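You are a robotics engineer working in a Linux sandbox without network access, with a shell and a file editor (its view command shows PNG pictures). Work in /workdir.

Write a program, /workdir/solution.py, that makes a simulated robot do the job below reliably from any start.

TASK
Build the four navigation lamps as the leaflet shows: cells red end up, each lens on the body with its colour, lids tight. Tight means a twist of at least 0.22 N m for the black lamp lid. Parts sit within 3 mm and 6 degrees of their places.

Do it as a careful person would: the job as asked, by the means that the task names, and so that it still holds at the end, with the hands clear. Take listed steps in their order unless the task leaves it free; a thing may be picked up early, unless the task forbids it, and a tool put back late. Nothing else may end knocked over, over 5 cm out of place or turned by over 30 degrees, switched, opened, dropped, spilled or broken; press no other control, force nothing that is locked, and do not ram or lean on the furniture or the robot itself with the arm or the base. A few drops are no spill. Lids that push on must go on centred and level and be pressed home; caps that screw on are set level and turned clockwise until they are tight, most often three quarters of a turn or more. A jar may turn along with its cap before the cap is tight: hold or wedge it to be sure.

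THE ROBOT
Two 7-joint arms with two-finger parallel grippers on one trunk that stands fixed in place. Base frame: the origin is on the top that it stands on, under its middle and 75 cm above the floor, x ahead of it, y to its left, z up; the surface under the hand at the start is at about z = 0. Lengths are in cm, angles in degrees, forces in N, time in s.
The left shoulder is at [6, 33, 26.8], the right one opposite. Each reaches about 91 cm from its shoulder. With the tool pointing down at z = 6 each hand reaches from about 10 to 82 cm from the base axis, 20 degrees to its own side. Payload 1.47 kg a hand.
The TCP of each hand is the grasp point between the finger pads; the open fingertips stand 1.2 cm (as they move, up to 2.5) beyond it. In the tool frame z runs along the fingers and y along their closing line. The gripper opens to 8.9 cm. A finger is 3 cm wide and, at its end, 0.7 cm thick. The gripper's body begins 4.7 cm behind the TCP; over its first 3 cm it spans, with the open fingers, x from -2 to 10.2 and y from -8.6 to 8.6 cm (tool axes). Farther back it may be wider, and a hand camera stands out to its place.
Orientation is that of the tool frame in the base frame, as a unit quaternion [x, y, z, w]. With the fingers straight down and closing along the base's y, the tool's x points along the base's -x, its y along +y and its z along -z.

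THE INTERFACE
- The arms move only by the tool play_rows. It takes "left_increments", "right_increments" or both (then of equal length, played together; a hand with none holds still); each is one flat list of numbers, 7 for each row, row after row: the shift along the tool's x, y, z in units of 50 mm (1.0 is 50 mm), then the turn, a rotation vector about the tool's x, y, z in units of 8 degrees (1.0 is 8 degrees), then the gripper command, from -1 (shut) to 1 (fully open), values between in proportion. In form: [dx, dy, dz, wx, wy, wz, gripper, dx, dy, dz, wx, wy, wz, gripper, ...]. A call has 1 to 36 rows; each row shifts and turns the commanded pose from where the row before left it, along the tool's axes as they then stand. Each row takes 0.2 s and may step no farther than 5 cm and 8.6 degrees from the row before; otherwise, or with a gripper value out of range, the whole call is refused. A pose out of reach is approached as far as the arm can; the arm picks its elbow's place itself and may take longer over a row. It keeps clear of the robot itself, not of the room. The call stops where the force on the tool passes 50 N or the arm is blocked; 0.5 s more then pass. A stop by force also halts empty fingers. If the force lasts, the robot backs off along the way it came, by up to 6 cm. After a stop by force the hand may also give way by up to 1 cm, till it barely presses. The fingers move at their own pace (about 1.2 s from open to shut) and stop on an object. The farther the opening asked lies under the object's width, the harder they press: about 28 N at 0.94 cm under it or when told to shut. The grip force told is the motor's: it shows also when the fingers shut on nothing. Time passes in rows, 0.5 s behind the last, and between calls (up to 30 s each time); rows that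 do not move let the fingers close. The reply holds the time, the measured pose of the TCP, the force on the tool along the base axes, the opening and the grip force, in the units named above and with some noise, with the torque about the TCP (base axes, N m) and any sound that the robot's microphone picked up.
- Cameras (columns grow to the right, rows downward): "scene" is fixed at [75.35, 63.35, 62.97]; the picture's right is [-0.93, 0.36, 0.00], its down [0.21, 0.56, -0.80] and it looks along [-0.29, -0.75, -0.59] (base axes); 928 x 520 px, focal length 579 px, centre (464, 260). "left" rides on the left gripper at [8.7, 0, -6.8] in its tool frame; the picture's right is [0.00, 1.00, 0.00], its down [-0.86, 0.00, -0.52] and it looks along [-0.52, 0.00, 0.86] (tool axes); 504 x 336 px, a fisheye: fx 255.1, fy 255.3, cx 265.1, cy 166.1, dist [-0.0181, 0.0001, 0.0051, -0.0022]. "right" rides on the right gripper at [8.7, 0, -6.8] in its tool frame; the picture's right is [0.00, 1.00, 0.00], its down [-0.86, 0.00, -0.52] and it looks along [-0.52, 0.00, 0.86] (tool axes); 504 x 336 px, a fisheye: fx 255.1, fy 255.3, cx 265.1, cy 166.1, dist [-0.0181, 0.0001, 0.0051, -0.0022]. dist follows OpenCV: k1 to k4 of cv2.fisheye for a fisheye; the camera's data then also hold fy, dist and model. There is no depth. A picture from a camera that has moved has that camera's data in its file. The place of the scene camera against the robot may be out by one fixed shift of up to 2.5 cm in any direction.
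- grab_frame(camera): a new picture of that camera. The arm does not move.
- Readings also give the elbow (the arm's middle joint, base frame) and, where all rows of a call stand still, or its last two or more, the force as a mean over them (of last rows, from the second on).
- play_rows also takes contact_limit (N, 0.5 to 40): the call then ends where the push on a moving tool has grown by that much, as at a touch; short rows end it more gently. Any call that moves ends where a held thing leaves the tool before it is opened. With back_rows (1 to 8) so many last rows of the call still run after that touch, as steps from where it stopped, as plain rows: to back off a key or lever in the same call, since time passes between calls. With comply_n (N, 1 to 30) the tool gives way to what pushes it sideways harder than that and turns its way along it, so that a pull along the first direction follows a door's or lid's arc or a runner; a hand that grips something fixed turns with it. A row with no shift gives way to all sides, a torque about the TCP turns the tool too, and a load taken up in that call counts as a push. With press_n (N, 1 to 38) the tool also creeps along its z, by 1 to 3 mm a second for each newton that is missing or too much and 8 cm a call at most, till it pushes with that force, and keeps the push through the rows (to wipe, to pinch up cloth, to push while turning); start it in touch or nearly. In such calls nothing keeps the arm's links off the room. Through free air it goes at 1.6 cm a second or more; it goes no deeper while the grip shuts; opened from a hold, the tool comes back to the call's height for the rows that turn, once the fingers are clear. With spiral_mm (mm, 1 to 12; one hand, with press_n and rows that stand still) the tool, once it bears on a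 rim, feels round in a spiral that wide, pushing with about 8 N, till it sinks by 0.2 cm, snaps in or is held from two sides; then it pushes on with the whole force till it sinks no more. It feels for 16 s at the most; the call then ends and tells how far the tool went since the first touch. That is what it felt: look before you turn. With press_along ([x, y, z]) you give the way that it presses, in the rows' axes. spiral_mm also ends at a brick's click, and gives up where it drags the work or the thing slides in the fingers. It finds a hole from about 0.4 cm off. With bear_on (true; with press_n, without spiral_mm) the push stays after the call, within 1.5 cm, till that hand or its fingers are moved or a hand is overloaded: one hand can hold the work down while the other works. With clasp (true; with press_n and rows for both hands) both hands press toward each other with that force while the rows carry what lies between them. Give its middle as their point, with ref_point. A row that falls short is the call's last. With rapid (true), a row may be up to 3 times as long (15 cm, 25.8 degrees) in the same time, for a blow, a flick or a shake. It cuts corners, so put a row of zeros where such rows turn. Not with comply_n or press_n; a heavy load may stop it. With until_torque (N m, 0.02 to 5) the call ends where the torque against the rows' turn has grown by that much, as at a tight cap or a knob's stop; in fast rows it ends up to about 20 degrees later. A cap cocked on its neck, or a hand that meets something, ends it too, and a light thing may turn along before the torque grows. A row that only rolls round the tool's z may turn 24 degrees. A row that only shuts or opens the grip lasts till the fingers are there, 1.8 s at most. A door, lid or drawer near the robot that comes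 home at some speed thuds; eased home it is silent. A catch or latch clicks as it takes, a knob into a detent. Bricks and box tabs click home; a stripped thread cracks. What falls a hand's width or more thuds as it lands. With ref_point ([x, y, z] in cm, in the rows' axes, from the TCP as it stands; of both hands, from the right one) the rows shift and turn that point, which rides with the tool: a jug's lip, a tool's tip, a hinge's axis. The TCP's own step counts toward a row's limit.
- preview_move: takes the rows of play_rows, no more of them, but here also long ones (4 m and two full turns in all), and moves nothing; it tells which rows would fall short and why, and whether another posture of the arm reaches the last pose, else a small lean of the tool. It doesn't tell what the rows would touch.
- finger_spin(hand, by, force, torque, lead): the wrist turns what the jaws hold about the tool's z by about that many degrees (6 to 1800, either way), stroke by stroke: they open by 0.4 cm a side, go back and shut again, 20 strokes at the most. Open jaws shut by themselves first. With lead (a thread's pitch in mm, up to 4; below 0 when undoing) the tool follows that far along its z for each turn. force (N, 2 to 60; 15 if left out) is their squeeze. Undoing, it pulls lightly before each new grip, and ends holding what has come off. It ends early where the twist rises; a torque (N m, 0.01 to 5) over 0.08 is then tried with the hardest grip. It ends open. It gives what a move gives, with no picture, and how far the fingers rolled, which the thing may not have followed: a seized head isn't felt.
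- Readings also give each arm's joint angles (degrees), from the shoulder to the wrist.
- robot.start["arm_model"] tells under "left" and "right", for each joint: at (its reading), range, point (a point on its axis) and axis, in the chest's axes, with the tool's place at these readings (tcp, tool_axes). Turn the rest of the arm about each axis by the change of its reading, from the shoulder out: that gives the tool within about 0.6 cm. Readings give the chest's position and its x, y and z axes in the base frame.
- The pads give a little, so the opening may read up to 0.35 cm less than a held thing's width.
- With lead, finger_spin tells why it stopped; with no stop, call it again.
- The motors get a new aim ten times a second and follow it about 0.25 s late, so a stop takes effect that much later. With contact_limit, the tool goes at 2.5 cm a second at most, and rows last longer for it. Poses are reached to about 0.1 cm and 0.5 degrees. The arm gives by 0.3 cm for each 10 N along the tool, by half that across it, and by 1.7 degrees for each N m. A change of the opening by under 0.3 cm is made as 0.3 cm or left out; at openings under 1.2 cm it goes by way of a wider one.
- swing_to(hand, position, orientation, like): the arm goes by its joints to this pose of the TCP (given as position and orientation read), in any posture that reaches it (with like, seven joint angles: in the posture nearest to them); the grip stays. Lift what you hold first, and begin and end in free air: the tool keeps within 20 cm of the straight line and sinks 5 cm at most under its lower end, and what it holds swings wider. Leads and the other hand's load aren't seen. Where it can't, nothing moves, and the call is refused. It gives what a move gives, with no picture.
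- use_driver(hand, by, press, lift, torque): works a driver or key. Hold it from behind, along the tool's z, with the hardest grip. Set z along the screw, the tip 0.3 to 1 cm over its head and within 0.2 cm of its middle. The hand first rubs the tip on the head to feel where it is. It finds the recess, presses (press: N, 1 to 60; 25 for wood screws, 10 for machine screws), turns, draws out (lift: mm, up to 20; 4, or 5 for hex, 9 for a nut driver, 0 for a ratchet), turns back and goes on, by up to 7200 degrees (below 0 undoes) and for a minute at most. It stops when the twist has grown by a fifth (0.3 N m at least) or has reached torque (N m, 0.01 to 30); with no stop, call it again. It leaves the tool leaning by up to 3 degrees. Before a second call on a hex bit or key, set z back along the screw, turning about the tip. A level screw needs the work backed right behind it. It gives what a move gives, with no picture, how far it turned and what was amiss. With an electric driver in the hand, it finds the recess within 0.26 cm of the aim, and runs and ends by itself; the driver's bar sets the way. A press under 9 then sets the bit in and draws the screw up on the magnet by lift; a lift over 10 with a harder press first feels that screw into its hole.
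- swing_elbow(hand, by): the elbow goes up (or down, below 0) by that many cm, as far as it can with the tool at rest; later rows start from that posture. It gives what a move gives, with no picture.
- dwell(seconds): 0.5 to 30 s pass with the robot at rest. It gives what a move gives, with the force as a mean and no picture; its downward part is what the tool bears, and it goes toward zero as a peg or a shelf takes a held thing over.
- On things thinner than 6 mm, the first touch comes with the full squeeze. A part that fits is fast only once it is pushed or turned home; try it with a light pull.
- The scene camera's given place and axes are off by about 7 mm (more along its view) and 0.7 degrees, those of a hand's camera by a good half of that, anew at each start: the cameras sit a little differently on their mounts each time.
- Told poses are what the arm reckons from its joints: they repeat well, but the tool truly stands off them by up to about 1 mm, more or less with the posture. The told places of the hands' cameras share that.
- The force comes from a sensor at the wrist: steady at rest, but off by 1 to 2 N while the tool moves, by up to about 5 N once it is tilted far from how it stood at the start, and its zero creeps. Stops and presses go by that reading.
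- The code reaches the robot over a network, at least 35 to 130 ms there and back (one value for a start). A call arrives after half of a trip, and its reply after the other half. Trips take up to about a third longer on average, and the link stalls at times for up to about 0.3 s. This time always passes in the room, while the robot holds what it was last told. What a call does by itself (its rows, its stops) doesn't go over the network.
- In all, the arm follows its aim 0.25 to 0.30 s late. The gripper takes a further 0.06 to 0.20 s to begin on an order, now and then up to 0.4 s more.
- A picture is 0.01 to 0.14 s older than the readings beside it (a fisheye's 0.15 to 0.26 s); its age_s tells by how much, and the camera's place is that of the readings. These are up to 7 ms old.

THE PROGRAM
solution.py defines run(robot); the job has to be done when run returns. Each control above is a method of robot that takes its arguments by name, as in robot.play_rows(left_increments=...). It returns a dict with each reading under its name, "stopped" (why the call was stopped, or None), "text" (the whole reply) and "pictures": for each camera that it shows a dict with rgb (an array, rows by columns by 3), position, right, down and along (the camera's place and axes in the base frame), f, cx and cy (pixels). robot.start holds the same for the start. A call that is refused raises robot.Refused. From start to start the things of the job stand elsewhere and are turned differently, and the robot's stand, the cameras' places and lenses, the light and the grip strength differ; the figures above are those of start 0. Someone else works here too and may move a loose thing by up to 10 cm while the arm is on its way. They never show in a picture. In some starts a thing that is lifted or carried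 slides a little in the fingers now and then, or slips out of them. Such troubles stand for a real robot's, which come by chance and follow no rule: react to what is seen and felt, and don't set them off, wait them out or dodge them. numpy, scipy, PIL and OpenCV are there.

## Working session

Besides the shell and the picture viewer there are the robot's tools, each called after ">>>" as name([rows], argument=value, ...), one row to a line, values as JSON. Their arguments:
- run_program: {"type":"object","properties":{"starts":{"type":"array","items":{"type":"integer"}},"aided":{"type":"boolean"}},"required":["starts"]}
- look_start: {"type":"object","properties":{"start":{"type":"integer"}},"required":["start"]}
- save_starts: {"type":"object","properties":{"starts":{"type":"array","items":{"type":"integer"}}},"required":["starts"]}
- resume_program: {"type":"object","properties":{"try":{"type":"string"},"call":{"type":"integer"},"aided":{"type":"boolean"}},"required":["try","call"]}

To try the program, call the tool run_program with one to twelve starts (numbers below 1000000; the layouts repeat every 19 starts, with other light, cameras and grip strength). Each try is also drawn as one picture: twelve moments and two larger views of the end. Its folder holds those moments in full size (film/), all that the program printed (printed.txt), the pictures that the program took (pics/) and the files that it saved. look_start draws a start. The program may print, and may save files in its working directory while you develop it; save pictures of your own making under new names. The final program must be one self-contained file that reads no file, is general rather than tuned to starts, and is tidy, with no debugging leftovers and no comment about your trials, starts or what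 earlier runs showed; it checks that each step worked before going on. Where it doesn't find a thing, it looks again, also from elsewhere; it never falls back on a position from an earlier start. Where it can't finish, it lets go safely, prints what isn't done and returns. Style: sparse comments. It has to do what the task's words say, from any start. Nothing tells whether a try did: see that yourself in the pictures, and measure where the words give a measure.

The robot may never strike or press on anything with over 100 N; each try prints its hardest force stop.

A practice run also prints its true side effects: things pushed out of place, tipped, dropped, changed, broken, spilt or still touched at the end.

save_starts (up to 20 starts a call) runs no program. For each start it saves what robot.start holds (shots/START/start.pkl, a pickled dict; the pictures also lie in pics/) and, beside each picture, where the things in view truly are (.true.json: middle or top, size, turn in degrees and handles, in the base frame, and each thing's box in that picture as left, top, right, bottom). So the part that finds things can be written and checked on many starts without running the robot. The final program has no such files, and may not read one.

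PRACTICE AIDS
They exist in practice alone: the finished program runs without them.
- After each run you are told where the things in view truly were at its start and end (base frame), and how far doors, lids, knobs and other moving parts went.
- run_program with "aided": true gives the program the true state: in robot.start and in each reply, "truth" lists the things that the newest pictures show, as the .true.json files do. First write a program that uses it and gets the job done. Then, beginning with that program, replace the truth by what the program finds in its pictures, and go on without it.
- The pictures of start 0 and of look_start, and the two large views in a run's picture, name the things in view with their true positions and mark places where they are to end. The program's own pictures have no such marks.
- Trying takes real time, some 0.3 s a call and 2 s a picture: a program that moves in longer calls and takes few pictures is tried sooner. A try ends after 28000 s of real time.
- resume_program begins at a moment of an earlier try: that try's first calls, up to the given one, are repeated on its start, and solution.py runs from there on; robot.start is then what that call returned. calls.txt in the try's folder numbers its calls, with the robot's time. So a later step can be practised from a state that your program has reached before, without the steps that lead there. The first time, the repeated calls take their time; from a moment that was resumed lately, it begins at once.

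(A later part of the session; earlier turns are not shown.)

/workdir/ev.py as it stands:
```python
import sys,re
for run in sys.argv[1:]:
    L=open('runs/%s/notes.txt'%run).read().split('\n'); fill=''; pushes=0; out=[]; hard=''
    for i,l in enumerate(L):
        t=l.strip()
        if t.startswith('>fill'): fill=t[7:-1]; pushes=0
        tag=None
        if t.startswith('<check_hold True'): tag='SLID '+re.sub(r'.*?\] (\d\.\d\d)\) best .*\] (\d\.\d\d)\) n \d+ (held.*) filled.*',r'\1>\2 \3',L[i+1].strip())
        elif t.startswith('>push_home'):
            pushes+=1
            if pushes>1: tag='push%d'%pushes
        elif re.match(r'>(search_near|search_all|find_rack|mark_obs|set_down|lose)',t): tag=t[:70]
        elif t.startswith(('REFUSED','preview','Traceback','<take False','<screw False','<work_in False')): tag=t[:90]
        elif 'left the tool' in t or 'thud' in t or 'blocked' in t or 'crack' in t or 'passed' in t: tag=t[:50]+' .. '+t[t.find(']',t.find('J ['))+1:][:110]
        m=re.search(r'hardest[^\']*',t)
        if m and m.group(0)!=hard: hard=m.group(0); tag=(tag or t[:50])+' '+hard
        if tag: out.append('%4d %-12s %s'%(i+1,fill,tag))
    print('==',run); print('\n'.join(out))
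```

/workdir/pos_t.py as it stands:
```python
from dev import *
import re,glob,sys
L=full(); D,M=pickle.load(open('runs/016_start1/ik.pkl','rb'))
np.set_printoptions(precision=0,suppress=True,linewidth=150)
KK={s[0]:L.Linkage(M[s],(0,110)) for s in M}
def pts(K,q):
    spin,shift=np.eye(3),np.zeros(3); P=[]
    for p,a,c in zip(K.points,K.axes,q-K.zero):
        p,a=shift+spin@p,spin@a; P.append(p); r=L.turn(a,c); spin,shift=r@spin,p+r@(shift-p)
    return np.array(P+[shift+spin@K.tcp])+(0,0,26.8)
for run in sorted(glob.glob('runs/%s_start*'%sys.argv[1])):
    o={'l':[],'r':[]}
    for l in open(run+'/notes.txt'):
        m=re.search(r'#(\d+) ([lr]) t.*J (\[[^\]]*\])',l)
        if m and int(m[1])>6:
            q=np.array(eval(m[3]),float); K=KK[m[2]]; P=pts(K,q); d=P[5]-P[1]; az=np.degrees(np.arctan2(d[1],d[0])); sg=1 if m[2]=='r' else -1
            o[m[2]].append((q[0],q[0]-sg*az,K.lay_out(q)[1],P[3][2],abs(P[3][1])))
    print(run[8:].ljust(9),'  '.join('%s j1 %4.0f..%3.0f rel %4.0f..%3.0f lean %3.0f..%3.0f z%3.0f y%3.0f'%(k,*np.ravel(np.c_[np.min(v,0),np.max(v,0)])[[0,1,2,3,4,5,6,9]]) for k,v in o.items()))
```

>>> run_program(starts=[19,20,21,33,34,36,37,29,32,48,43,26], aided=true)

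```text
start 19: the program ran to its end; ended at 862 s after 505 calls; force stops 0; side effects: none; picture: runs/020_start19/film.png
truly, at the start (base frame, cm): lamp rack middle [49.6, -6.2, 5.5], turned -179.0 degrees; blue cell middle [55.0, -41.5, 3.4], turned 90.0 degrees; blue cell middle [55.0, -36.5, 3.4], turned 90.0 degrees; blue cell middle [55.0, -31.5, 3.4], turned 90.0 degrees; blue cell middle [55.0, -26.5, 3.4], turned 90.0 degrees; blue cell middle [50.0, -41.5, 3.4], turned 90.0 degrees; blue cell middle [50.0, -36.5, 3.4], turned 90.0 degrees; blue cell middle [50.0, -31.5, 3.4], turned 90.0 degrees; blue cell middle [50.0, -26.5, 3.4], turned 90.0 degrees; white led ring middle [44.2, -39.0, 1.6], turned 90.0 degrees; white led ring middle [44.3, -23.5, 1.6], turned -142.0 degrees; white led ring middle [33.5, -27.7, 1.2], turned 97.0 degrees; white led ring middle [36.2, -21.0, 1.2], turned 167.0 degrees; yellow lens middle [46.5, 20.0, 3.2], turned 90.0 degrees; white lens middle [27.7, 25.8, 2.3], turned -89.0 degrees; red lens middle [38.0, 20.0, 3.2], turned 90.0 degrees
truly, at the end (base frame, cm): lamp rack middle [49.6, -6.2, 5.5], turned -179.0 degrees; yellow lens middle [55.7, -11.6, 7.5], turned 60.0 degrees; white lens middle [43.6, -11.8, 7.5], turned -133.0 degrees; red lens middle [55.5, -1.5, 7.5], turned 61.0 degrees; green lens middle [43.5, -1.8, 7.5], turned 90.0 degrees; black lamp lid middle [55.5, -1.6, 10.7], turned 153.0 degrees; black lamp lid middle [43.5, -1.8, 10.7], turned 155.0 degrees; black lamp lid middle [55.7, -11.6, 10.7], turned -72.0 degrees; black lamp lid middle [43.7, -11.8, 10.7], turned 179.0 degrees; cell board middle [47.5, -34.0, 1.3], turned 90.0 degrees; used spark plug middle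 [37.6, 59.5, 4.5], turned 0.0 degrees; used spark plug middle [34.0, 59.5, 4.5], turned 0.0 degrees; spark plug block middle [37.6, 59.5, 1.5], turned 0.0 degrees; lens board middle [47.5, 20.0, 0.5], turned 90.0 degrees; plug tester hood middle [13.2, 70.0, 12.7], turned to -0.0 degrees (shut 0.0, open 100.0); spark plug tester test key middle [21.6, 72.2, 5.0], slid to -0.0 (shut 0.0, open 0.2)
truly, parts that move: plug tester hood turns from 0 (shut) to 100 (open) degrees: -0 at the start, -0 to -0 on the way, -0 at the end; spark plug tester test key slides from 0 (shut) to 2 (open) mm: -0 at the start, -0 to -0 on the way, -0 at the end
All four lamps are built.
filled 20 {'take': 21, 'search_near': 1, 'search_all': 0, 'find_rack': 0, 'mark_obstacle': 0, 'set_down': 0, 'push_home': 21} slid 1 left 0 swings 11 cpu 22

start 20: the program ran to its end; ended at 886 s after 519 calls; force stops 0; side effects: none; picture: runs/020_start20/film.png
truly, at the start (base frame, cm): lamp rack middle [58.2, 2.8, 5.5], turned 94.0 degrees; blue cell middle [60.0, -31.5, 3.4], turned 90.0 degrees; blue cell middle [60.0, -26.5, 3.4], turned 90.0 degrees; blue cell middle [60.0, -21.5, 3.4], turned 90.0 degrees; blue cell middle [62.9, -13.2, 3.4], turned -131.0 degrees; blue cell middle [55.0, -31.5, 3.4], turned 90.0 degrees; blue cell middle [55.0, -26.5, 3.4], turned 90.0 degrees; blue cell middle [55.0, -21.5, 3.4], turned 90.0 degrees; blue cell middle [49.0, -13.0, 3.4], turned 95.0 degrees; white led ring middle [49.2, -29.0, 1.6], turned 90.0 degrees; white led ring middle [49.2, -19.0, 1.6], turned 90.0 degrees; white led ring middle [34.6, -24.7, 0.7], turned -30.0 degrees; white led ring middle [42.7, -19.0, 1.6], turned 90.0 degrees; yellow lens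 middle [51.5, 30.0, 3.2], turned 90.0 degrees; white lens middle [41.0, 21.3, 3.2], turned -6.0 degrees; red lens middle [34.4, 28.9, 2.3], turned -98.0 degrees
truly, at the end (base frame, cm): lamp rack middle [58.2, 2.8, 5.5], turned 94.0 degrees; yellow lens middle [53.2, -3.5, 7.5], turned 60.0 degrees; white lens middle [52.2, 8.4, 7.5], turned -21.0 degrees; red lens middle [63.1, -2.8, 7.5], turned -159.0 degrees; green lens middle [62.3, 9.1, 7.5], turned 160.0 degrees; black lamp lid middle [63.1, -2.9, 10.7], turned 156.0 degrees; black lamp lid middle [53.1, -3.6, 10.7], turned 141.0 degrees; black lamp lid middle [52.2, 8.4, 10.7], turned 7.0 degrees; black lamp lid middle [62.2, 9.1, 10.7], turned -174.0 degrees; lens board middle [52.5, 30.0, 0.5], turned 90.0 degrees; cell board middle [52.5, -24.0, 1.3], turned 90.0 degrees; used spark plug middle [42.6, 69.5, 4.5], turned 0.0 degrees; spark plug block middle [42.6, 69.5, 1.5], turned 0.0 degrees; lamp leaflet middle [24.5, 2.5, 13.3], turned 90.0 degrees
All four lamps are built.
filled 20 {'take': 21, 'search_near': 0, 'search_all': 0, 'find_rack': 0, 'mark_obstacle': 0, 'set_down': 1, 'push_home': 23} slid 1 left 0 swings 11 cpu 23

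start 21: the program ran to its end; ended at 930 s after 526 calls; force stops 0; side effects: none; picture: runs/020_start21/film.png
truly, at the start (base frame, cm): lamp rack middle [55.0, -3.2, 5.5], turned 89.0 degrees; blue cell middle [60.0, -36.5, 3.4], turned 90.0 degrees; blue cell middle [60.0, -31.5, 3.4], turned 90.0 degrees; blue cell middle [60.0, -26.5, 3.4], turned 90.0 degrees; blue cell middle [60.0, -21.5, 3.4], turned 90.0 degrees; blue cell middle [55.0, -36.5, 3.4], turned 90.0 degrees; blue cell middle [55.0, -31.5, 3.4], turned 90.0 degrees; blue cell middle [55.0, -26.5, 3.4], turned 90.0 degrees; blue cell middle [55.0, -21.5, 3.4], turned 90.0 degrees; white led ring middle [49.2, -34.0, 1.6], turned 90.0 degrees; white led ring middle [49.2, -24.0, 1.6], turned 90.0 degrees; white led ring middle [33.4, -40.1, 0.7], turned -14.0 degrees; white led ring middle [38.4, -18.5, 1.2], turned -23.0 degrees; yellow lens middle [51.5, 25.0, 3.2], turned 90.0 degrees; white lens middle [43.0, 16.2, 3.2], turned 90.0 degrees; red lens middle [43.0, 25.0, 3.2], turned 90.0 degrees
truly, at the end (base frame, cm): lamp rack middle [55.0, -3.2, 5.5], turned 89.0 degrees; yellow lens middle [49.4, -9.0, 7.5], turned 60.0 degrees; white lens middle [49.6, 2.9, 7.5], turned 90.0 degrees; red lens middle [59.4, -9.3, 7.5], turned 60.0 degrees; green lens middle [59.6, 2.7, 7.5], turned -105.0 degrees; black lamp lid middle [59.3, -9.3, 10.7], turned 156.0 degrees; black lamp lid middle [59.6, 2.7, 10.7], turned 167.0 degrees; black lamp lid middle [49.6, 2.9, 10.7], turned 128.0 degrees; black lamp lid middle [49.3, -9.0, 10.7], turned 164.0 degrees; cell board middle [52.5, -29.0, 1.3], turned 90.0 degrees; lens board middle [52.5, 25.0, 0.5], turned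 90.0 degrees; used spark plug middle [39.0, 64.5, 4.5], turned 0.0 degrees; used spark plug middle [42.6, 64.5, 4.5], turned 0.0 degrees; spark plug block middle [42.6, 64.5, 1.5], turned 0.0 degrees; lamp leaflet middle [24.8, -4.6, 13.3], turned 90.0 degrees; plug tester hood middle [18.2, 75.0, 12.7], turned to -0.0 degrees (shut 0.0, open 100.0)
truly, parts that move: plug tester hood turns from 0 (shut) to 100 (open) degrees: -0 at the start, -0 to -0 on the way, -0 at the end
All four lamps are built.
filled 20 {'take': 22, 'search_near': 2, 'search_all': 0, 'find_rack': 0, 'mark_obstacle': 0, 'set_down': 0, 'push_home': 21} slid 0 left 2 swings 9 cpu 21

start 33: the program ran to its end; ended at 853 s after 485 calls; force stops 0; side effects: none; picture: runs/020_start33/film.png
truly, at the start (base frame, cm): lamp rack middle [54.7, -2.8, 5.5], turned 91.0 degrees; blue cell middle [60.0, -36.5, 3.4], turned 90.0 degrees; blue cell middle [60.0, -31.5, 3.4], turned 90.0 degrees; blue cell middle [60.0, -26.5, 3.4], turned 90.0 degrees; blue cell middle [60.0, -21.5, 3.4], turned 90.0 degrees; blue cell middle [55.0, -36.5, 3.4], turned 90.0 degrees; blue cell middle [55.0, -31.5, 3.4], turned 90.0 degrees; blue cell middle [55.0, -26.5, 3.4], turned 90.0 degrees; blue cell middle [53.8, -17.3, 3.4], turned 20.0 degrees; white led ring middle [49.2, -34.0, 1.6], turned 90.0 degrees; white led ring middle [50.4, -22.9, 1.6], turned -143.0 degrees; white led ring middle [32.5, -34.9, 0.7], turned -167.0 degrees; white led ring middle [42.2, -20.4, 1.6], turned 114.0 degrees; yellow lens middle [51.5, 25.0, 3.2], turned 90.0 degrees; white lens middle [39.5, 15.4, 3.2], turned 65.0 degrees; red lens middle [43.0, 25.0, 3.2], turned 90.0 degrees
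truly, at the end (base frame, cm): lamp rack middle [54.7, -2.8, 5.5], turned 91.0 degrees; yellow lens middle [49.2, -8.8, 7.5], turned 60.0 degrees; white lens middle [49.2, 3.3, 7.5], turned 65.0 degrees; red lens middle [59.3, -8.7, 7.5], turned 60.0 degrees; green lens middle [59.2, 3.3, 7.5], turned 75.0 degrees; black lamp lid middle [59.3, -8.7, 10.7], turned 166.0 degrees; black lamp lid middle [49.1, 3.2, 10.7], turned 158.0 degrees; black lamp lid middle [59.1, 3.3, 10.7], turned 4.0 degrees; black lamp lid middle [49.3, -8.8, 10.7], turned -180.0 degrees; cell board middle [52.5, -29.0, 1.3], turned 90.0 degrees; lens board middle [52.5, 25.0, 0.5], turned 90.0 degrees; spark plug block middle [42.6, 64.5, 1.5], turned 0.0 degrees; plug tester hood middle [18.2, 75.0, 12.7], turned to -0.0 degrees (shut 0.0, open 100.0); lamp leaflet middle [24.5, -2.5, 13.3], turned 90.0 degrees
truly, parts that move: plug tester hood turns from 0 (shut) to 100 (open) degrees: -0 at the start, -0 to -0 on the way, -0 at the end
All four lamps are built.
filled 20 {'take': 20, 'search_near': 0, 'search_all': 0, 'find_rack': 0, 'mark_obstacle': 0, 'set_down': 0, 'push_home': 21} slid 0 left 0 swings 8 cpu 20

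start 34: the program ran to its end; ended at 865 s after 518 calls; force stops 0; side effects: none; picture: runs/020_start34/film.png
truly, at the start (base frame, cm): lamp rack middle [49.7, 2.1, 5.5], turned 88.0 degrees; blue cell middle [55.0, -31.5, 3.4], turned 90.0 degrees; blue cell middle [55.0, -26.5, 3.4], turned 90.0 degrees; blue cell middle [55.0, -21.5, 3.4], turned 90.0 degrees; blue cell middle [55.0, -16.5, 3.4], turned 90.0 degrees; blue cell middle [50.0, -31.5, 3.4], turned 90.0 degrees; blue cell middle [50.0, -26.5, 3.4], turned 90.0 degrees; blue cell middle [50.0, -21.5, 3.4], turned 90.0 degrees; blue cell middle [44.3, -14.9, 3.4], turned 5.0 degrees; white led ring middle [44.2, -29.0, 1.6], turned 90.0 degrees; white led ring middle [44.2, -19.0, 1.6], turned 90.0 degrees; white led ring middle [35.6, -18.8, 1.6], turned -63.0 degrees; white led ring middle [27.4, -29.2, 0.7], turned -152.0 degrees; yellow lens middle [46.5, 30.0, 3.2], turned 90.0 degrees; white lens middle [28.5, 32.5, 2.3], turned 91.0 degrees; red lens middle [38.0, 30.0, 3.2], turned 90.0 degrees
truly, at the end (base frame, cm): lamp rack middle [49.7, 2.2, 5.5], turned 88.0 degrees; yellow lens middle [44.0, -3.6, 7.5], turned 45.0 degrees; white lens middle [44.4, 8.4, 7.5], turned 62.0 degrees; red lens middle [54.0, -3.9, 7.5], turned 60.0 degrees; green lens middle [54.4, 8.0, 7.5], turned 75.0 degrees; black lamp lid middle [54.4, 8.0, 10.7], turned 158.0 degrees; black lamp lid middle [44.4, 8.3, 10.7], turned 136.0 degrees; black lamp lid middle [44.0, -3.7, 10.7], turned -101.0 degrees; black lamp lid middle [54.0, -4.0, 10.7], turned 165.0 degrees; lens board middle [47.5, 30.0, 0.5], turned 90.0 degrees; cell board middle [47.5, -24.0, 1.3], turned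 90.0 degrees; spark plug block middle [37.6, 69.5, 1.5], turned 0.0 degrees
All four lamps are built.
filled 20 {'take': 21, 'search_near': 1, 'search_all': 0, 'find_rack': 0, 'mark_obstacle': 0, 'set_down': 0, 'push_home': 23} slid 0 left 0 swings 14 cpu 23

start 36: the program ran to its end; ended at 975 s after 606 calls; force stops 0; side effects: none; picture: runs/020_start36/film.png
truly, at the start (base frame, cm): lamp rack middle [56.5, -8.0, 5.5], turned 87.0 degrees; blue cell middle [70.9, -32.7, 2.5], turned 15.0 degrees; blue cell middle [68.4, -28.6, 2.5], turned -165.0 degrees; blue cell middle [60.0, -31.5, 3.4], turned 90.0 degrees; blue cell middle [60.0, -26.5, 3.4], turned 90.0 degrees; blue cell middle [55.0, -41.5, 3.4], turned 90.0 degrees; blue cell middle [55.0, -36.5, 3.4], turned 90.0 degrees; blue cell middle [55.0, -31.5, 3.4], turned 90.0 degrees; blue cell middle [55.0, -26.5, 3.4], turned 90.0 degrees; white led ring middle [49.2, -39.0, 1.6], turned 90.0 degrees; white led ring middle [49.2, -29.0, 1.6], turned 90.0 degrees; white led ring middle [34.8, -43.0, 0.7], turned -66.0 degrees; white led ring middle [40.3, -23.4, 1.6], turned 37.0 degrees; yellow lens middle [51.5, 20.0, 3.2], turned 90.0 degrees; white lens middle [43.0, 11.2, 3.2], turned 90.0 degrees; red lens middle [43.0, 20.0, 3.2], turned 90.0 degrees
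truly, at the end (base frame, cm): lamp rack middle [56.5, -8.0, 5.5], turned 87.0 degrees; yellow lens middle [50.8, -13.7, 7.5], turned 60.0 degrees; white lens middle [51.3, -1.7, 7.5], turned 90.0 degrees; red lens middle [60.7, -14.2, 7.5], turned 60.0 degrees; green lens middle [61.4, -2.2, 7.5], turned 69.0 degrees; black lamp lid middle [61.3, -2.2, 10.7], turned 155.0 degrees; black lamp lid middle [51.3, -1.7, 10.7], turned 176.0 degrees; black lamp lid middle [60.7, -14.2, 10.7], turned -140.0 degrees; black lamp lid middle [50.7, -13.7, 10.7], turned 164.0 degrees; cell board middle [52.5, -34.0, 1.3], turned 90.0 degrees; used spark plug middle [39.0, 59.5, 4.5], turned 0.0 degrees; used spark plug middle [42.6, 59.5, 4.5], turned 0.0 degrees; spark plug block middle [42.6, 59.5, 1.5], turned 0.0 degrees; lens board middle [52.5, 20.0, 0.5], turned 90.0 degrees; plug tester hood middle [18.2, 70.0, 12.7], turned to -0.0 degrees (shut 0.0, open 100.0); spark plug tester test key middle [26.6, 72.2, 5.0], slid to -0.0 (shut 0.0, open 0.2)
truly, parts that move: plug tester hood turns from 0 (shut) to 100 (open) degrees: -0 at the start, -0 to -0 on the way, -0 at the end; spark plug tester test key slides from 0 (shut) to 2 (open) mm: -0 at the start, -0 to -0 on the way, -0 at the end
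All four lamps are built.
filled 20 {'take': 23, 'search_near': 2, 'search_all': 0, 'find_rack': 1, 'mark_obstacle': 0, 'set_down': 1, 'push_home': 39} slid 1 left 0 swings 10 cpu 24

start 37: the program ran to its end; ended at 889 s after 498 calls; force stops 0; side effects: none; picture: runs/020_start37/film.png
truly, at the start (base frame, cm): lamp rack middle [49.0, -2.8, 5.5], turned 90.0 degrees; blue cell middle [55.0, -36.5, 3.4], turned 90.0 degrees; blue cell middle [55.0, -31.5, 3.4], turned 90.0 degrees; blue cell middle [55.0, -26.5, 3.4], turned 90.0 degrees; blue cell middle [59.5, -21.4, 3.4], turned 113.0 degrees; blue cell middle [50.0, -36.5, 3.4], turned 90.0 degrees; blue cell middle [50.0, -31.5, 3.4], turned 90.0 degrees; blue cell middle [50.0, -26.5, 3.4], turned 90.0 degrees; blue cell middle [50.0, -21.5, 3.4], turned 90.0 degrees; white led ring middle [44.2, -34.0, 1.6], turned 90.0 degrees; white led ring middle [45.9, -20.7, 1.6], turned -171.0 degrees; white led ring middle [28.4, -39.3, 0.7], turned 82.0 degrees; white led ring middle [26.8, -30.5, 0.7], turned -51.0 degrees; yellow lens middle [46.5, 25.0, 3.2], turned 90.0 degrees; white lens middle [38.0, 16.2, 3.2], turned 90.0 degrees; red lens middle [38.0, 25.0, 3.2], turned 90.0 degrees
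truly, at the end (base frame, cm): lamp rack middle [49.0, -2.7, 5.5], turned 90.0 degrees; yellow lens middle [43.5, -8.7, 7.5], turned 61.0 degrees; white lens middle [43.5, 3.3, 7.5], turned 76.0 degrees; red lens middle [53.5, -8.7, 7.5], turned 61.0 degrees; green lens middle [53.5, 3.2, 7.5], turned 75.0 degrees; black lamp lid middle [53.4, -8.8, 10.7], turned 160.0 degrees; black lamp lid middle [53.5, 3.2, 10.7], turned 164.0 degrees; black lamp lid middle [43.5, 3.3, 10.7], turned -99.0 degrees; black lamp lid middle [43.4, -8.7, 10.7], turned 164.0 degrees; cell board middle [47.5, -29.0, 1.3], turned 90.0 degrees; lens board middle [47.5, 25.0, 0.5], turned 90.0 degrees; used spark plug middle [37.6, 64.5, 4.5], turned 0.0 degrees; used spark plug middle [34.0, 64.5, 4.5], turned 0.0 degrees; spark plug block middle [37.6, 64.5, 1.5], turned 0.0 degrees
All four lamps are built.
filled 20 {'take': 20, 'search_near': 0, 'search_all': 0, 'find_rack': 0, 'mark_obstacle': 0, 'set_down': 0, 'push_home': 24} slid 0 left 0 swings 9 cpu 21

start 29: the program ran to its end; ended at 967 s after 584 calls; force stops 0; side effects: none; picture: runs/020_start29/film.png
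truly, at the start (base frame, cm): lamp rack middle [56.0, 7.5, 5.5], turned 90.0 degrees; blue cell middle [60.0, -26.5, 3.4], turned 90.0 degrees; blue cell middle [69.1, -20.7, 2.5], turned -170.0 degrees; blue cell middle [68.6, -16.0, 0.7], turned 88.0 degrees; blue cell middle [60.0, -11.5, 3.4], turned 90.0 degrees; blue cell middle [55.0, -26.5, 3.4], turned 90.0 degrees; blue cell middle [55.0, -21.5, 3.4], turned 90.0 degrees; blue cell middle [55.0, -16.5, 3.4], turned 90.0 degrees; blue cell middle [57.6, -7.8, 3.4], turned 33.0 degrees; white led ring middle [49.2, -24.0, 1.6], turned 90.0 degrees; white led ring middle [48.4, -12.3, 1.6], turned -175.0 degrees; white led ring middle [30.7, -24.2, 0.7], turned 114.0 degrees; white led ring middle [34.1, -18.0, 0.7], turned 89.0 degrees; yellow lens middle [51.5, 35.0, 3.2], turned 90.0 degrees; white lens middle [43.0, 26.2, 3.2], turned 90.0 degrees; red lens middle [43.0, 35.0, 3.2], turned 90.0 degrees
truly, at the end (base frame, cm): lamp rack middle [56.0, 7.5, 5.5], turned 90.0 degrees; yellow lens middle [50.5, 1.6, 7.5], turned 54.0 degrees; white lens middle [50.5, 13.5, 7.5], turned 75.0 degrees; red lens middle [60.5, 1.5, 7.5], turned 60.0 degrees; green lens middle [60.5, 13.5, 7.5], turned 159.0 degrees; black lamp lid middle [60.5, 13.5, 10.7], turned 162.0 degrees; black lamp lid middle [50.5, 1.5, 10.7], turned 145.0 degrees; black lamp lid middle [50.5, 13.5, 10.7], turned -119.0 degrees; black lamp lid middle [60.5, 1.5, 10.7], turned 177.0 degrees; lens board middle [52.5, 35.0, 0.5], turned 90.0 degrees; cell board middle [52.5, -19.0, 1.3], turned 90.0 degrees; lamp leaflet middle [26.6, 7.8, 13.3], turned 90.0 degrees; used spark plug middle [39.0, 74.5, 4.5], turned 0.0 degrees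; used spark plug middle [42.6, 74.5, 4.5], turned 0.0 degrees; spark plug block middle [42.6, 74.5, 1.5], turned 0.0 degrees
All four lamps are built.
filled 20 {'take': 26, 'search_near': 1, 'search_all': 0, 'find_rack': 0, 'mark_obstacle': 2, 'set_down': 3, 'push_home': 23} slid 1 left 0 swings 14 cpu 25

start 32: the program ran to its end; ended at 909 s after 535 calls; force stops 0; side effects: none; picture: runs/020_start32/film.png
truly, at the start (base frame, cm): lamp rack middle [51.7, -3.3, 5.5], turned 93.0 degrees; blue cell middle [55.0, -36.5, 3.4], turned 90.0 degrees; blue cell middle [64.1, -30.0, 0.7], turned 91.0 degrees; blue cell middle [55.0, -26.5, 3.4], turned 90.0 degrees; blue cell middle [55.0, -21.5, 3.4], turned 90.0 degrees; blue cell middle [50.0, -36.5, 3.4], turned 90.0 degrees; blue cell middle [50.0, -31.5, 3.4], turned 90.0 degrees; blue cell middle [50.0, -26.5, 3.4], turned 90.0 degrees; blue cell middle [50.0, -21.5, 3.4], turned 90.0 degrees; white led ring middle [44.2, -34.0, 1.6], turned 90.0 degrees; white led ring middle [45.2, -22.1, 1.6], turned -67.0 degrees; white led ring middle [27.1, -35.0, 0.7], turned 104.0 degrees; white led ring middle [37.6, -21.1, 1.6], turned -33.0 degrees; yellow lens middle [46.5, 25.0, 3.2], turned 90.0 degrees; white lens middle [38.0, 16.2, 3.2], turned 90.0 degrees; red lens middle [38.0, 25.0, 3.2], turned 90.0 degrees
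truly, at the end (base frame, cm): lamp rack middle [51.6, -3.2, 5.5], turned 94.0 degrees; yellow lens middle [46.5, -9.6, 7.5], turned 60.0 degrees; white lens middle [45.7, 2.4, 7.5], turned 75.0 degrees; red lens middle [56.5, -8.9, 7.5], turned 61.0 degrees; green lens middle [55.8, 3.0, 7.5], turned 90.0 degrees; black lamp lid middle [46.5, -9.6, 10.7], turned 151.0 degrees; black lamp lid middle [55.7, 3.0, 10.7], turned 164.0 degrees; black lamp lid middle [56.5, -9.0, 10.7], turned 44.0 degrees; black lamp lid middle [45.8, 2.4, 10.7], turned 172.0 degrees; cell board middle [47.5, -29.0, 1.3], turned 90.0 degrees; lens board middle [47.5, 25.0, 0.5], turned 90.0 degrees; used spark plug middle [37.6, 64.5, 4.5], turned 0.0 degrees; used spark plug middle [34.0, 64.5, 4.5], turned 0.0 degrees; spark plug block middle [37.6, 64.5, 1.5], turned 0.0 degrees; lamp leaflet middle [19.4, -6.1, 13.3], turned 90.0 degrees
All four lamps are built.
filled 20 {'take': 22, 'search_near': 0, 'search_all': 0, 'find_rack': 0, 'mark_obstacle': 0, 'set_down': 2, 'push_home': 22} slid 1 left 0 swings 14 cpu 24

start 48: the program ran to its end; ended at 962 s after 579 calls; force stops 0; side effects: none; picture: runs/020_start48/film.png
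truly, at the start (base frame, cm): lamp rack middle [56.0, 7.5, 5.5], turned 90.0 degrees; blue cell middle [60.0, -26.5, 3.4], turned 90.0 degrees; blue cell middle [69.1, -20.7, 2.5], turned -170.0 degrees; blue cell middle [68.6, -16.0, 0.7], turned 88.0 degrees; blue cell middle [60.0, -11.5, 3.4], turned 90.0 degrees; blue cell middle [55.0, -26.5, 3.4], turned 90.0 degrees; blue cell middle [55.0, -21.5, 3.4], turned 90.0 degrees; blue cell middle [55.0, -16.5, 3.4], turned 90.0 degrees; blue cell middle [57.6, -7.8, 3.4], turned 33.0 degrees; white led ring middle [49.2, -24.0, 1.6], turned 90.0 degrees; white led ring middle [48.4, -12.3, 1.6], turned -175.0 degrees; white led ring middle [30.7, -24.2, 0.7], turned 114.0 degrees; white led ring middle [34.1, -18.0, 0.7], turned 89.0 degrees; yellow lens middle [51.5, 35.0, 3.2], turned 90.0 degrees; white lens middle [43.0, 26.2, 3.2], turned 90.0 degrees; red lens middle [43.0, 35.0, 3.2], turned 90.0 degrees
truly, at the end (base frame, cm): lamp rack middle [56.0, 7.5, 5.5], turned 90.0 degrees; yellow lens middle [50.5, 1.5, 7.5], turned 60.0 degrees; white lens middle [50.5, 13.5, 7.5], turned 75.0 degrees; red lens middle [60.5, 1.5, 7.5], turned 60.0 degrees; green lens middle [60.5, 13.5, 7.5], turned 159.0 degrees; black lamp lid middle [50.5, 1.5, 10.7], turned 144.0 degrees; black lamp lid middle [60.5, 1.5, 10.7], turned 149.0 degrees; black lamp lid middle [50.5, 13.5, 10.7], turned -21.0 degrees; black lamp lid middle [60.5, 13.5, 10.7], turned 172.0 degrees; lens board middle [52.5, 35.0, 0.5], turned 90.0 degrees; cell board middle [52.5, -19.0, 1.3], turned 90.0 degrees; lamp leaflet middle [26.6, 7.8, 13.3], turned 90.0 degrees; used spark plug middle [39.0, 74.5, 4.5], turned 0.0 degrees;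 used spark plug middle [42.6, 74.5, 4.5], turned 0.0 degrees; spark plug block middle [42.6, 74.5, 1.5], turned 0.0 degrees
All four lamps are built.
filled 20 {'take': 24, 'search_near': 1, 'search_all': 0, 'find_rack': 0, 'mark_obstacle': 0, 'set_down': 3, 'push_home': 25} slid 2 left 0 swings 17 cpu 26

start 43: the program ran to its end; ended at 871 s after 520 calls; force stops 0; side effects: none; picture: runs/020_start43/film.png
truly, at the start (base frame, cm): lamp rack middle [57.6, 7.2, 5.5], turned -177.0 degrees; blue cell middle [69.7, -17.6, 2.5], turned -164.0 degrees; blue cell middle [60.0, -21.5, 3.4], turned 90.0 degrees; blue cell middle [66.6, -18.8, 2.5], turned -79.0 degrees; blue cell middle [60.0, -11.5, 3.4], turned 90.0 degrees; blue cell middle [55.0, -26.5, 3.4], turned 90.0 degrees; blue cell middle [55.0, -21.5, 3.4], turned 90.0 degrees; blue cell middle [55.0, -16.5, 3.4], turned 90.0 degrees; blue cell middle [55.0, -11.5, 3.4], turned 90.0 degrees; white led ring middle [49.2, -24.0, 1.6], turned 90.0 degrees; white led ring middle [49.2, -10.8, 1.6], turned 141.0 degrees; white led ring middle [42.7, -24.0, 1.6], turned 90.0 degrees; white led ring middle [33.8, -25.8, 0.7], turned 80.0 degrees; yellow lens middle [51.5, 35.0, 3.2], turned 90.0 degrees; white lens middle [40.1, 24.2, 3.2], turned 77.0 degrees; red lens middle [20.8, 35.5, 2.3], turned -58.0 degrees
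truly, at the end (base frame, cm): lamp rack middle [57.6, 7.1, 5.5], turned -177.0 degrees; yellow lens middle [63.9, 2.0, 7.5], turned 69.0 degrees; white lens middle [51.9, 1.4, 7.5], turned 61.0 degrees; red lens middle [63.4, 11.9, 7.5], turned -28.0 degrees; green lens middle [51.4, 11.3, 7.5], turned 75.0 degrees; black lamp lid middle [51.8, 1.4, 10.7], turned 148.0 degrees; black lamp lid middle [51.3, 11.3, 10.7], turned 163.0 degrees; black lamp lid middle [63.8, 1.9, 10.7], turned 169.0 degrees; black lamp lid middle [63.3, 11.9, 10.7], turned 166.0 degrees; lens board middle [52.5, 35.0, 0.5], turned 90.0 degrees; cell board middle [52.5, -19.0, 1.3], turned 90.0 degrees; lamp leaflet middle [24.2, 7.1, 13.3], turned 89.0 degrees; used spark plug middle [39.0, 74.5, 4.5], turned 0.0 degrees; used spark plug middle [42.6, 74.5, 4.5], turned 0.0 degrees; spark plug block middle [42.6, 74.5, 1.5], turned 0.0 degrees
All four lamps are built.
filled 20 {'take': 22, 'search_near': 1, 'search_all': 0, 'find_rack': 0, 'mark_obstacle': 0, 'set_down': 1, 'push_home': 21} slid 2 left 0 swings 6 cpu 21

start 26: the program ran to its end; ended at 869 s after 514 calls; force stops 0; side effects: none; picture: runs/020_start26/film.png
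truly, at the start (base frame, cm): lamp rack middle [57.2, -7.3, 5.5], turned 90.0 degrees; blue cell middle [60.0, -41.5, 3.4], turned 90.0 degrees; blue cell middle [60.0, -36.5, 3.4], turned 90.0 degrees; blue cell middle [60.0, -31.5, 3.4], turned 90.0 degrees; blue cell middle [60.0, -26.5, 3.4], turned 90.0 degrees; blue cell middle [55.0, -41.5, 3.4], turned 90.0 degrees; blue cell middle [55.0, -36.5, 3.4], turned 90.0 degrees; blue cell middle [55.0, -31.5, 3.4], turned 90.0 degrees; blue cell middle [58.1, -22.4, 3.4], turned 85.0 degrees; white led ring middle [49.2, -39.0, 1.6], turned 90.0 degrees; white led ring middle [49.2, -29.0, 1.6], turned 90.0 degrees; white led ring middle [42.7, -39.0, 1.6], turned 90.0 degrees; white led ring middle [38.4, -27.1, 1.2], turned -36.0 degrees; yellow lens middle [51.5, 20.0, 3.2], turned 90.0 degrees; white lens middle [40.3, 13.6, 3.2], turned 176.0 degrees; red lens middle [27.5, 28.5, 2.3], turned 53.0 degrees
truly, at the end (base frame, cm): lamp rack middle [57.2, -7.3, 5.5], turned 90.0 degrees; yellow lens middle [51.7, -13.3, 7.5], turned 60.0 degrees; white lens middle [51.7, -1.3, 7.5], turned 176.0 degrees; red lens middle [61.7, -13.3, 7.5], turned -7.0 degrees; green lens middle [61.7, -1.3, 7.5], turned 75.0 degrees; black lamp lid middle [61.7, -13.3, 10.7], turned 151.0 degrees; black lamp lid middle [51.7, -1.3, 10.7], turned 173.0 degrees; black lamp lid middle [51.7, -13.3, 10.7], turned 121.0 degrees; black lamp lid middle [61.7, -1.3, 10.7], turned -168.0 degrees; cell board middle [52.5, -34.0, 1.3], turned 90.0 degrees; used spark plug middle [39.0, 59.5, 4.5], turned 0.0 degrees; used spark plug middle [42.6, 59.5, 4.5], turned 0.0 degrees; spark plug block middle [42.6, 59.5, 1.5], turned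 0.0 degrees; lens board middle [52.5, 20.0, 0.5], turned 90.0 degrees; plug tester hood middle [18.2, 70.0, 12.7], turned to -0.0 degrees (shut 0.0, open 100.0); lamp leaflet middle [24.5, -7.5, 13.3], turned 90.0 degrees
truly, parts that move: plug tester hood turns from 0 (shut) to 100 (open) degrees: -0 at the start, -0 to -0 on the way, -0 at the end
All four lamps are built.
filled 20 {'take': 21, 'search_near': 0, 'search_all': 0, 'find_rack': 0, 'mark_obstacle': 0, 'set_down': 1, 'push_home': 23} slid 1 left 0 swings 7 cpu 21
```

```bash
cd /workdir; python ev.py $(cd runs; ls -d 020_*) | cut -c1-190; python pos_t.py 020
```

```text
== 020_start19
 433 (ring 3 0)   push2
 747 (lid 2 0)    SLID 0.52>0.75 held lid[0.07, 0.02, 2.12]/[-0.035, -0.0, -0.999]
 804 (lid 3 0)    >lose (left lid[46.43, 28.73, 1.51]/[-0.042, 0.007, 0.999])
 805 (lid 3 0)    >search_near (left [46.43, 28.73, 1.51])
 813 (lid 3 0)    <take False
== 020_start20
 129 (cell 2 -1)  >set_down (right (cell 2 -1))
 545 (ring 3 0)   SLID 0.49>0.66 held ring[-0.04, -0.01, 2.09]/[0.062, -0.001, -0.998]
 548 (ring 3 0)   push2
 863 (lid 2 0)    push2
 984 (lid 3 0)    push2
== 020_start21
 364 (cell 1 -1)  #190 r t313 P[56.3, -20.74, 19.06] y-149 l0 err [  ..  stopped in row 8 (right hand): the held thing left the tool; the commanded pose is now the measured one ['hea
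 366 (cell 1 -1)  >search_near (right [56.3, -20.74, 19.06])
 534 (ring 3 0)   push2
 773 (lid 0 0)    #382 l t585 P[62.1, 14.49, 14.99] y174 l0 err [ 2. ..  stopped in row 5 (left hand): the held thing left the tool; the commanded pose is now the measured one ['hear
 775 (lid 0 0)    >search_near (left [62.1, 14.49, 14.99])
== 020_start26
 734 (lid 0 0)    >set_down (left (lid 0 0))
 768 (lid 0 0)    SLID 0.15>0.58 held lid[0.07, -0.05, 2.62]/[0.029, 0.002, -1.0]
 902 (lid 1 0)    push2
 911 (lid 1 0)    push3
 920 (lid 1 0)    push4
== 020_start29
 129 (cell 2 -1)  >set_down (right (cell 2 -1))
 395 (cell 1 -1)  >mark_obstacle (right cell[68.58, -15.93, 0.29]/[0.998, -0.05, -0.04])
 397 (cell 1 -1)  <take False
 408 (cell 1 -1)  >mark_obstacle (right cell[68.57, -15.94, 0.3]/[0.997, -0.055, -0.059]
 410 (cell 1 -1)  <take False
 430 (cell 1 -1)  >set_down (right (cell 1 -1))
 470 (cell 1 -1)  >set_down (right (cell 1 -1))
 536 (ring 2 0)   >lose (left ring[48.45, -12.21, 1.6]/[-0.0, 0.011, 1.0])
 537 (ring 2 0)   >search_near (left [48.45, -12.21, 1.6])
 545 (ring 2 0)   <take False
 663 (ring 3 0)   push2
 672 (ring 3 0)   push3
 722 (ring 1 0)   push2
1038 (lid 1 0)    SLID 0.10>0.69 held lid[0.07, -0.03, 2.32]/[-0.001, 0.002, -1.0]
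== 020_start32
 180 (cell 0 1)   SLID 0.33>0.78 held cell[0.31, -0.06, 4.68]/[-0.041, -0.004, -0.999]
 389 (cell 1 -1)  >set_down (right (cell 1 -1))
 417 (cell 1 -1)  >set_down (right (cell 1 -1))
 583 (ring 3 0)   push2
 632 (ring 1 0)   push2
== 020_start33
 924 (lid 3 0)    push2
== 020_start34
 486 (ring 0 0)   >lose (right ring[44.2, -19.08, 1.52]/[0.0, 0.0, 1.0])
 487 (ring 0 0)   >search_near (right [44.2, -19.08, 1.52])
 495 (ring 0 0)   <take False
 576 (ring 1 0)   push2
 585 (ring 1 0)   push3
 921 (lid 1 0)    push2
== 020_start36
 384 (cell 1 -1)  push2
 393 (cell 1 -1)  push3
 402 (cell 1 -1)  push4
 411 (cell 1 -1)  push5
 420 (cell 1 -1)  push6
 429 (cell 1 -1)  push7
 438 (cell 1 -1)  push8
 447 (cell 1 -1)  push9
 456 (cell 1 -1)  push10
 465 (cell 1 -1)  push11
 474 (cell 1 -1)  push12
 483 (cell 1 -1)  push13
 492 (cell 1 -1)  push14
 501 (cell 1 -1)  push15
 510 (cell 1 -1)  push16
 520 (cell 1 -1)  <work_in False
 521 (cell 1 -1)  >set_down (right (cell 1 -1))
 533 (cell 1 -1)  >search_near (right [42.03, -14.05, 2.53])
 540 (cell 1 -1)  >find_rack (right (shot79 shot80 shot81))
 543 (cell 1 -1)  <take False
 573 (cell 1 -1)  push17
 638 (ring 0 0)   >lose (right ring[49.18, -29.05, 1.54]/[-0.015, 0.018, 1.0])
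 639 (ring 0 0)   >search_near (right [49.18, -29.05, 1.54])
 653 (ring 0 0)   <take False
1039 (lid 2 0)    push2
1048 (lid 2 0)    push3
1057 (lid 2 0)    push4
1110 (lid 1 0)    SLID 0.10>0.70 held lid[0.04, 0.09, 2.18]/[0.0, -0.003, -1.0]
== 020_start37
 762 (lid 0 0)    push2
 771 (lid 0 0)    push3
 780 (lid 0 0)    push4
 960 (lid 3 0)    push2
== 020_start43
 124 (cell 3 -1)  >set_down (right (cell 3 -1))
 202 (cell 2 1)   SLID 0.38>0.78 held cell[0.04, 0.03, 4.24]/[0.006, 0.0, -1.0]
 582 (ring 0 0)   push2
 604 (lens 2 0)   >lose (left yellow lens[51.54, 34.96, 3.26]/[0.001, -0.004, 1.0])
 605 (lens 2 0)   >search_near (left [51.54, 34.96, 3.26])
 613 (lens 2 0)   <take False
 917 (lid 0 0)    SLID 0.06>0.78 held lid[0.04, 0.03, 2.27]/[-0.002, 0.001, -1.0]
== 020_start48
 131 (cell 2 -1)  >set_down (right (cell 2 -1))
 329 (cell 3 -1)  SLID 0.29>0.72 held cell[-0.18, -0.09, 3.74]/[0.022, 0.007, -1.0]
 410 (cell 1 -1)  >set_down (right (cell 1 -1))
 442 (cell 1 -1)  >lose (right cell[54.1, -36.07, 0.48]/[1.0, -0.0, -0.002])
 443 (cell 1 -1)  >search_near (right [54.1, -36.07, 0.48])
 451 (cell 1 -1)  <take False
 471 (cell 1 -1)  >set_down (right (cell 1 -1))
 475 (cell 1 -1)  SLID 0.35>0.67 held cell[-0.4, 0.05, 3.14]/[0.826, -0.002, -0.564]
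1060 (lid 3 0)    push2
1069 (lid 3 0)    push3
1078 (lid 3 0)    push4
1087 (lid 3 0)    push5
1096 (lid 3 0)    push6Traceback (most recent call last):
  File "/workdir/pos_t.py", line 18, in <module>
    print(run[8:].ljust(9),'  '.join('%s j1 %4.0f..%3.0f rel %4.0f..%3.0f lean %3.0f..%3.0f z%3.0f y%3.0f'%(k,*np.ravel(np.c_[np.min(v,0),np.max(v,0)])[[0,1,2,3,4,5,6,9]]) for k,v in o.items()))
                           ~~~~~~~~~^^^^^^^^^^^^^^^^^^^^^^^^^^^^^^^^^^^^^^^^^^^^^^^^^^^^^^^^^^^^^^^^^^^^^^^^^^^^^^^^^^^^^^^^^^^^^^^^^^^^^^^^^^^^^^^^^^^^^^^^^^^^^^^^^^^^^^^^^^^^^^^^^^^^^^^^^^^^^
  File "/workdir/pos_t.py", line 18, in <genexpr>
    print(run[8:].ljust(9),'  '.join('%s j1 %4.0f..%3.0f rel %4.0f..%3.0f lean %3.0f..%3.0f z%3.0f y%3.0f'%(k,*np.ravel(np.c_[np.min(v,0),np.max(v,0)])[[0,1,2,3,4,5,6,9]]) for k,v in o.items()))
                                                                                                                              ~~~~~~^^^^^
    return _wrapreduction(a, np.minimum, 'min', axis, None, out,
                          keepdims=keepdims, initial=initial, where=where)
    return ufunc.reduce(obj, axis, dtype, out, **passkwargs)
           ~~~~~~~~~~~~^^^^^^^^^^^^^^^^^^^^^^^^^^^^^^^^^^^^^
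ValueError: setting an array element with a sequence. The requested array has an inhomogeneous shape after 2 dimensions. The detected shape was (102, 5) + inhomogeneous part.
```

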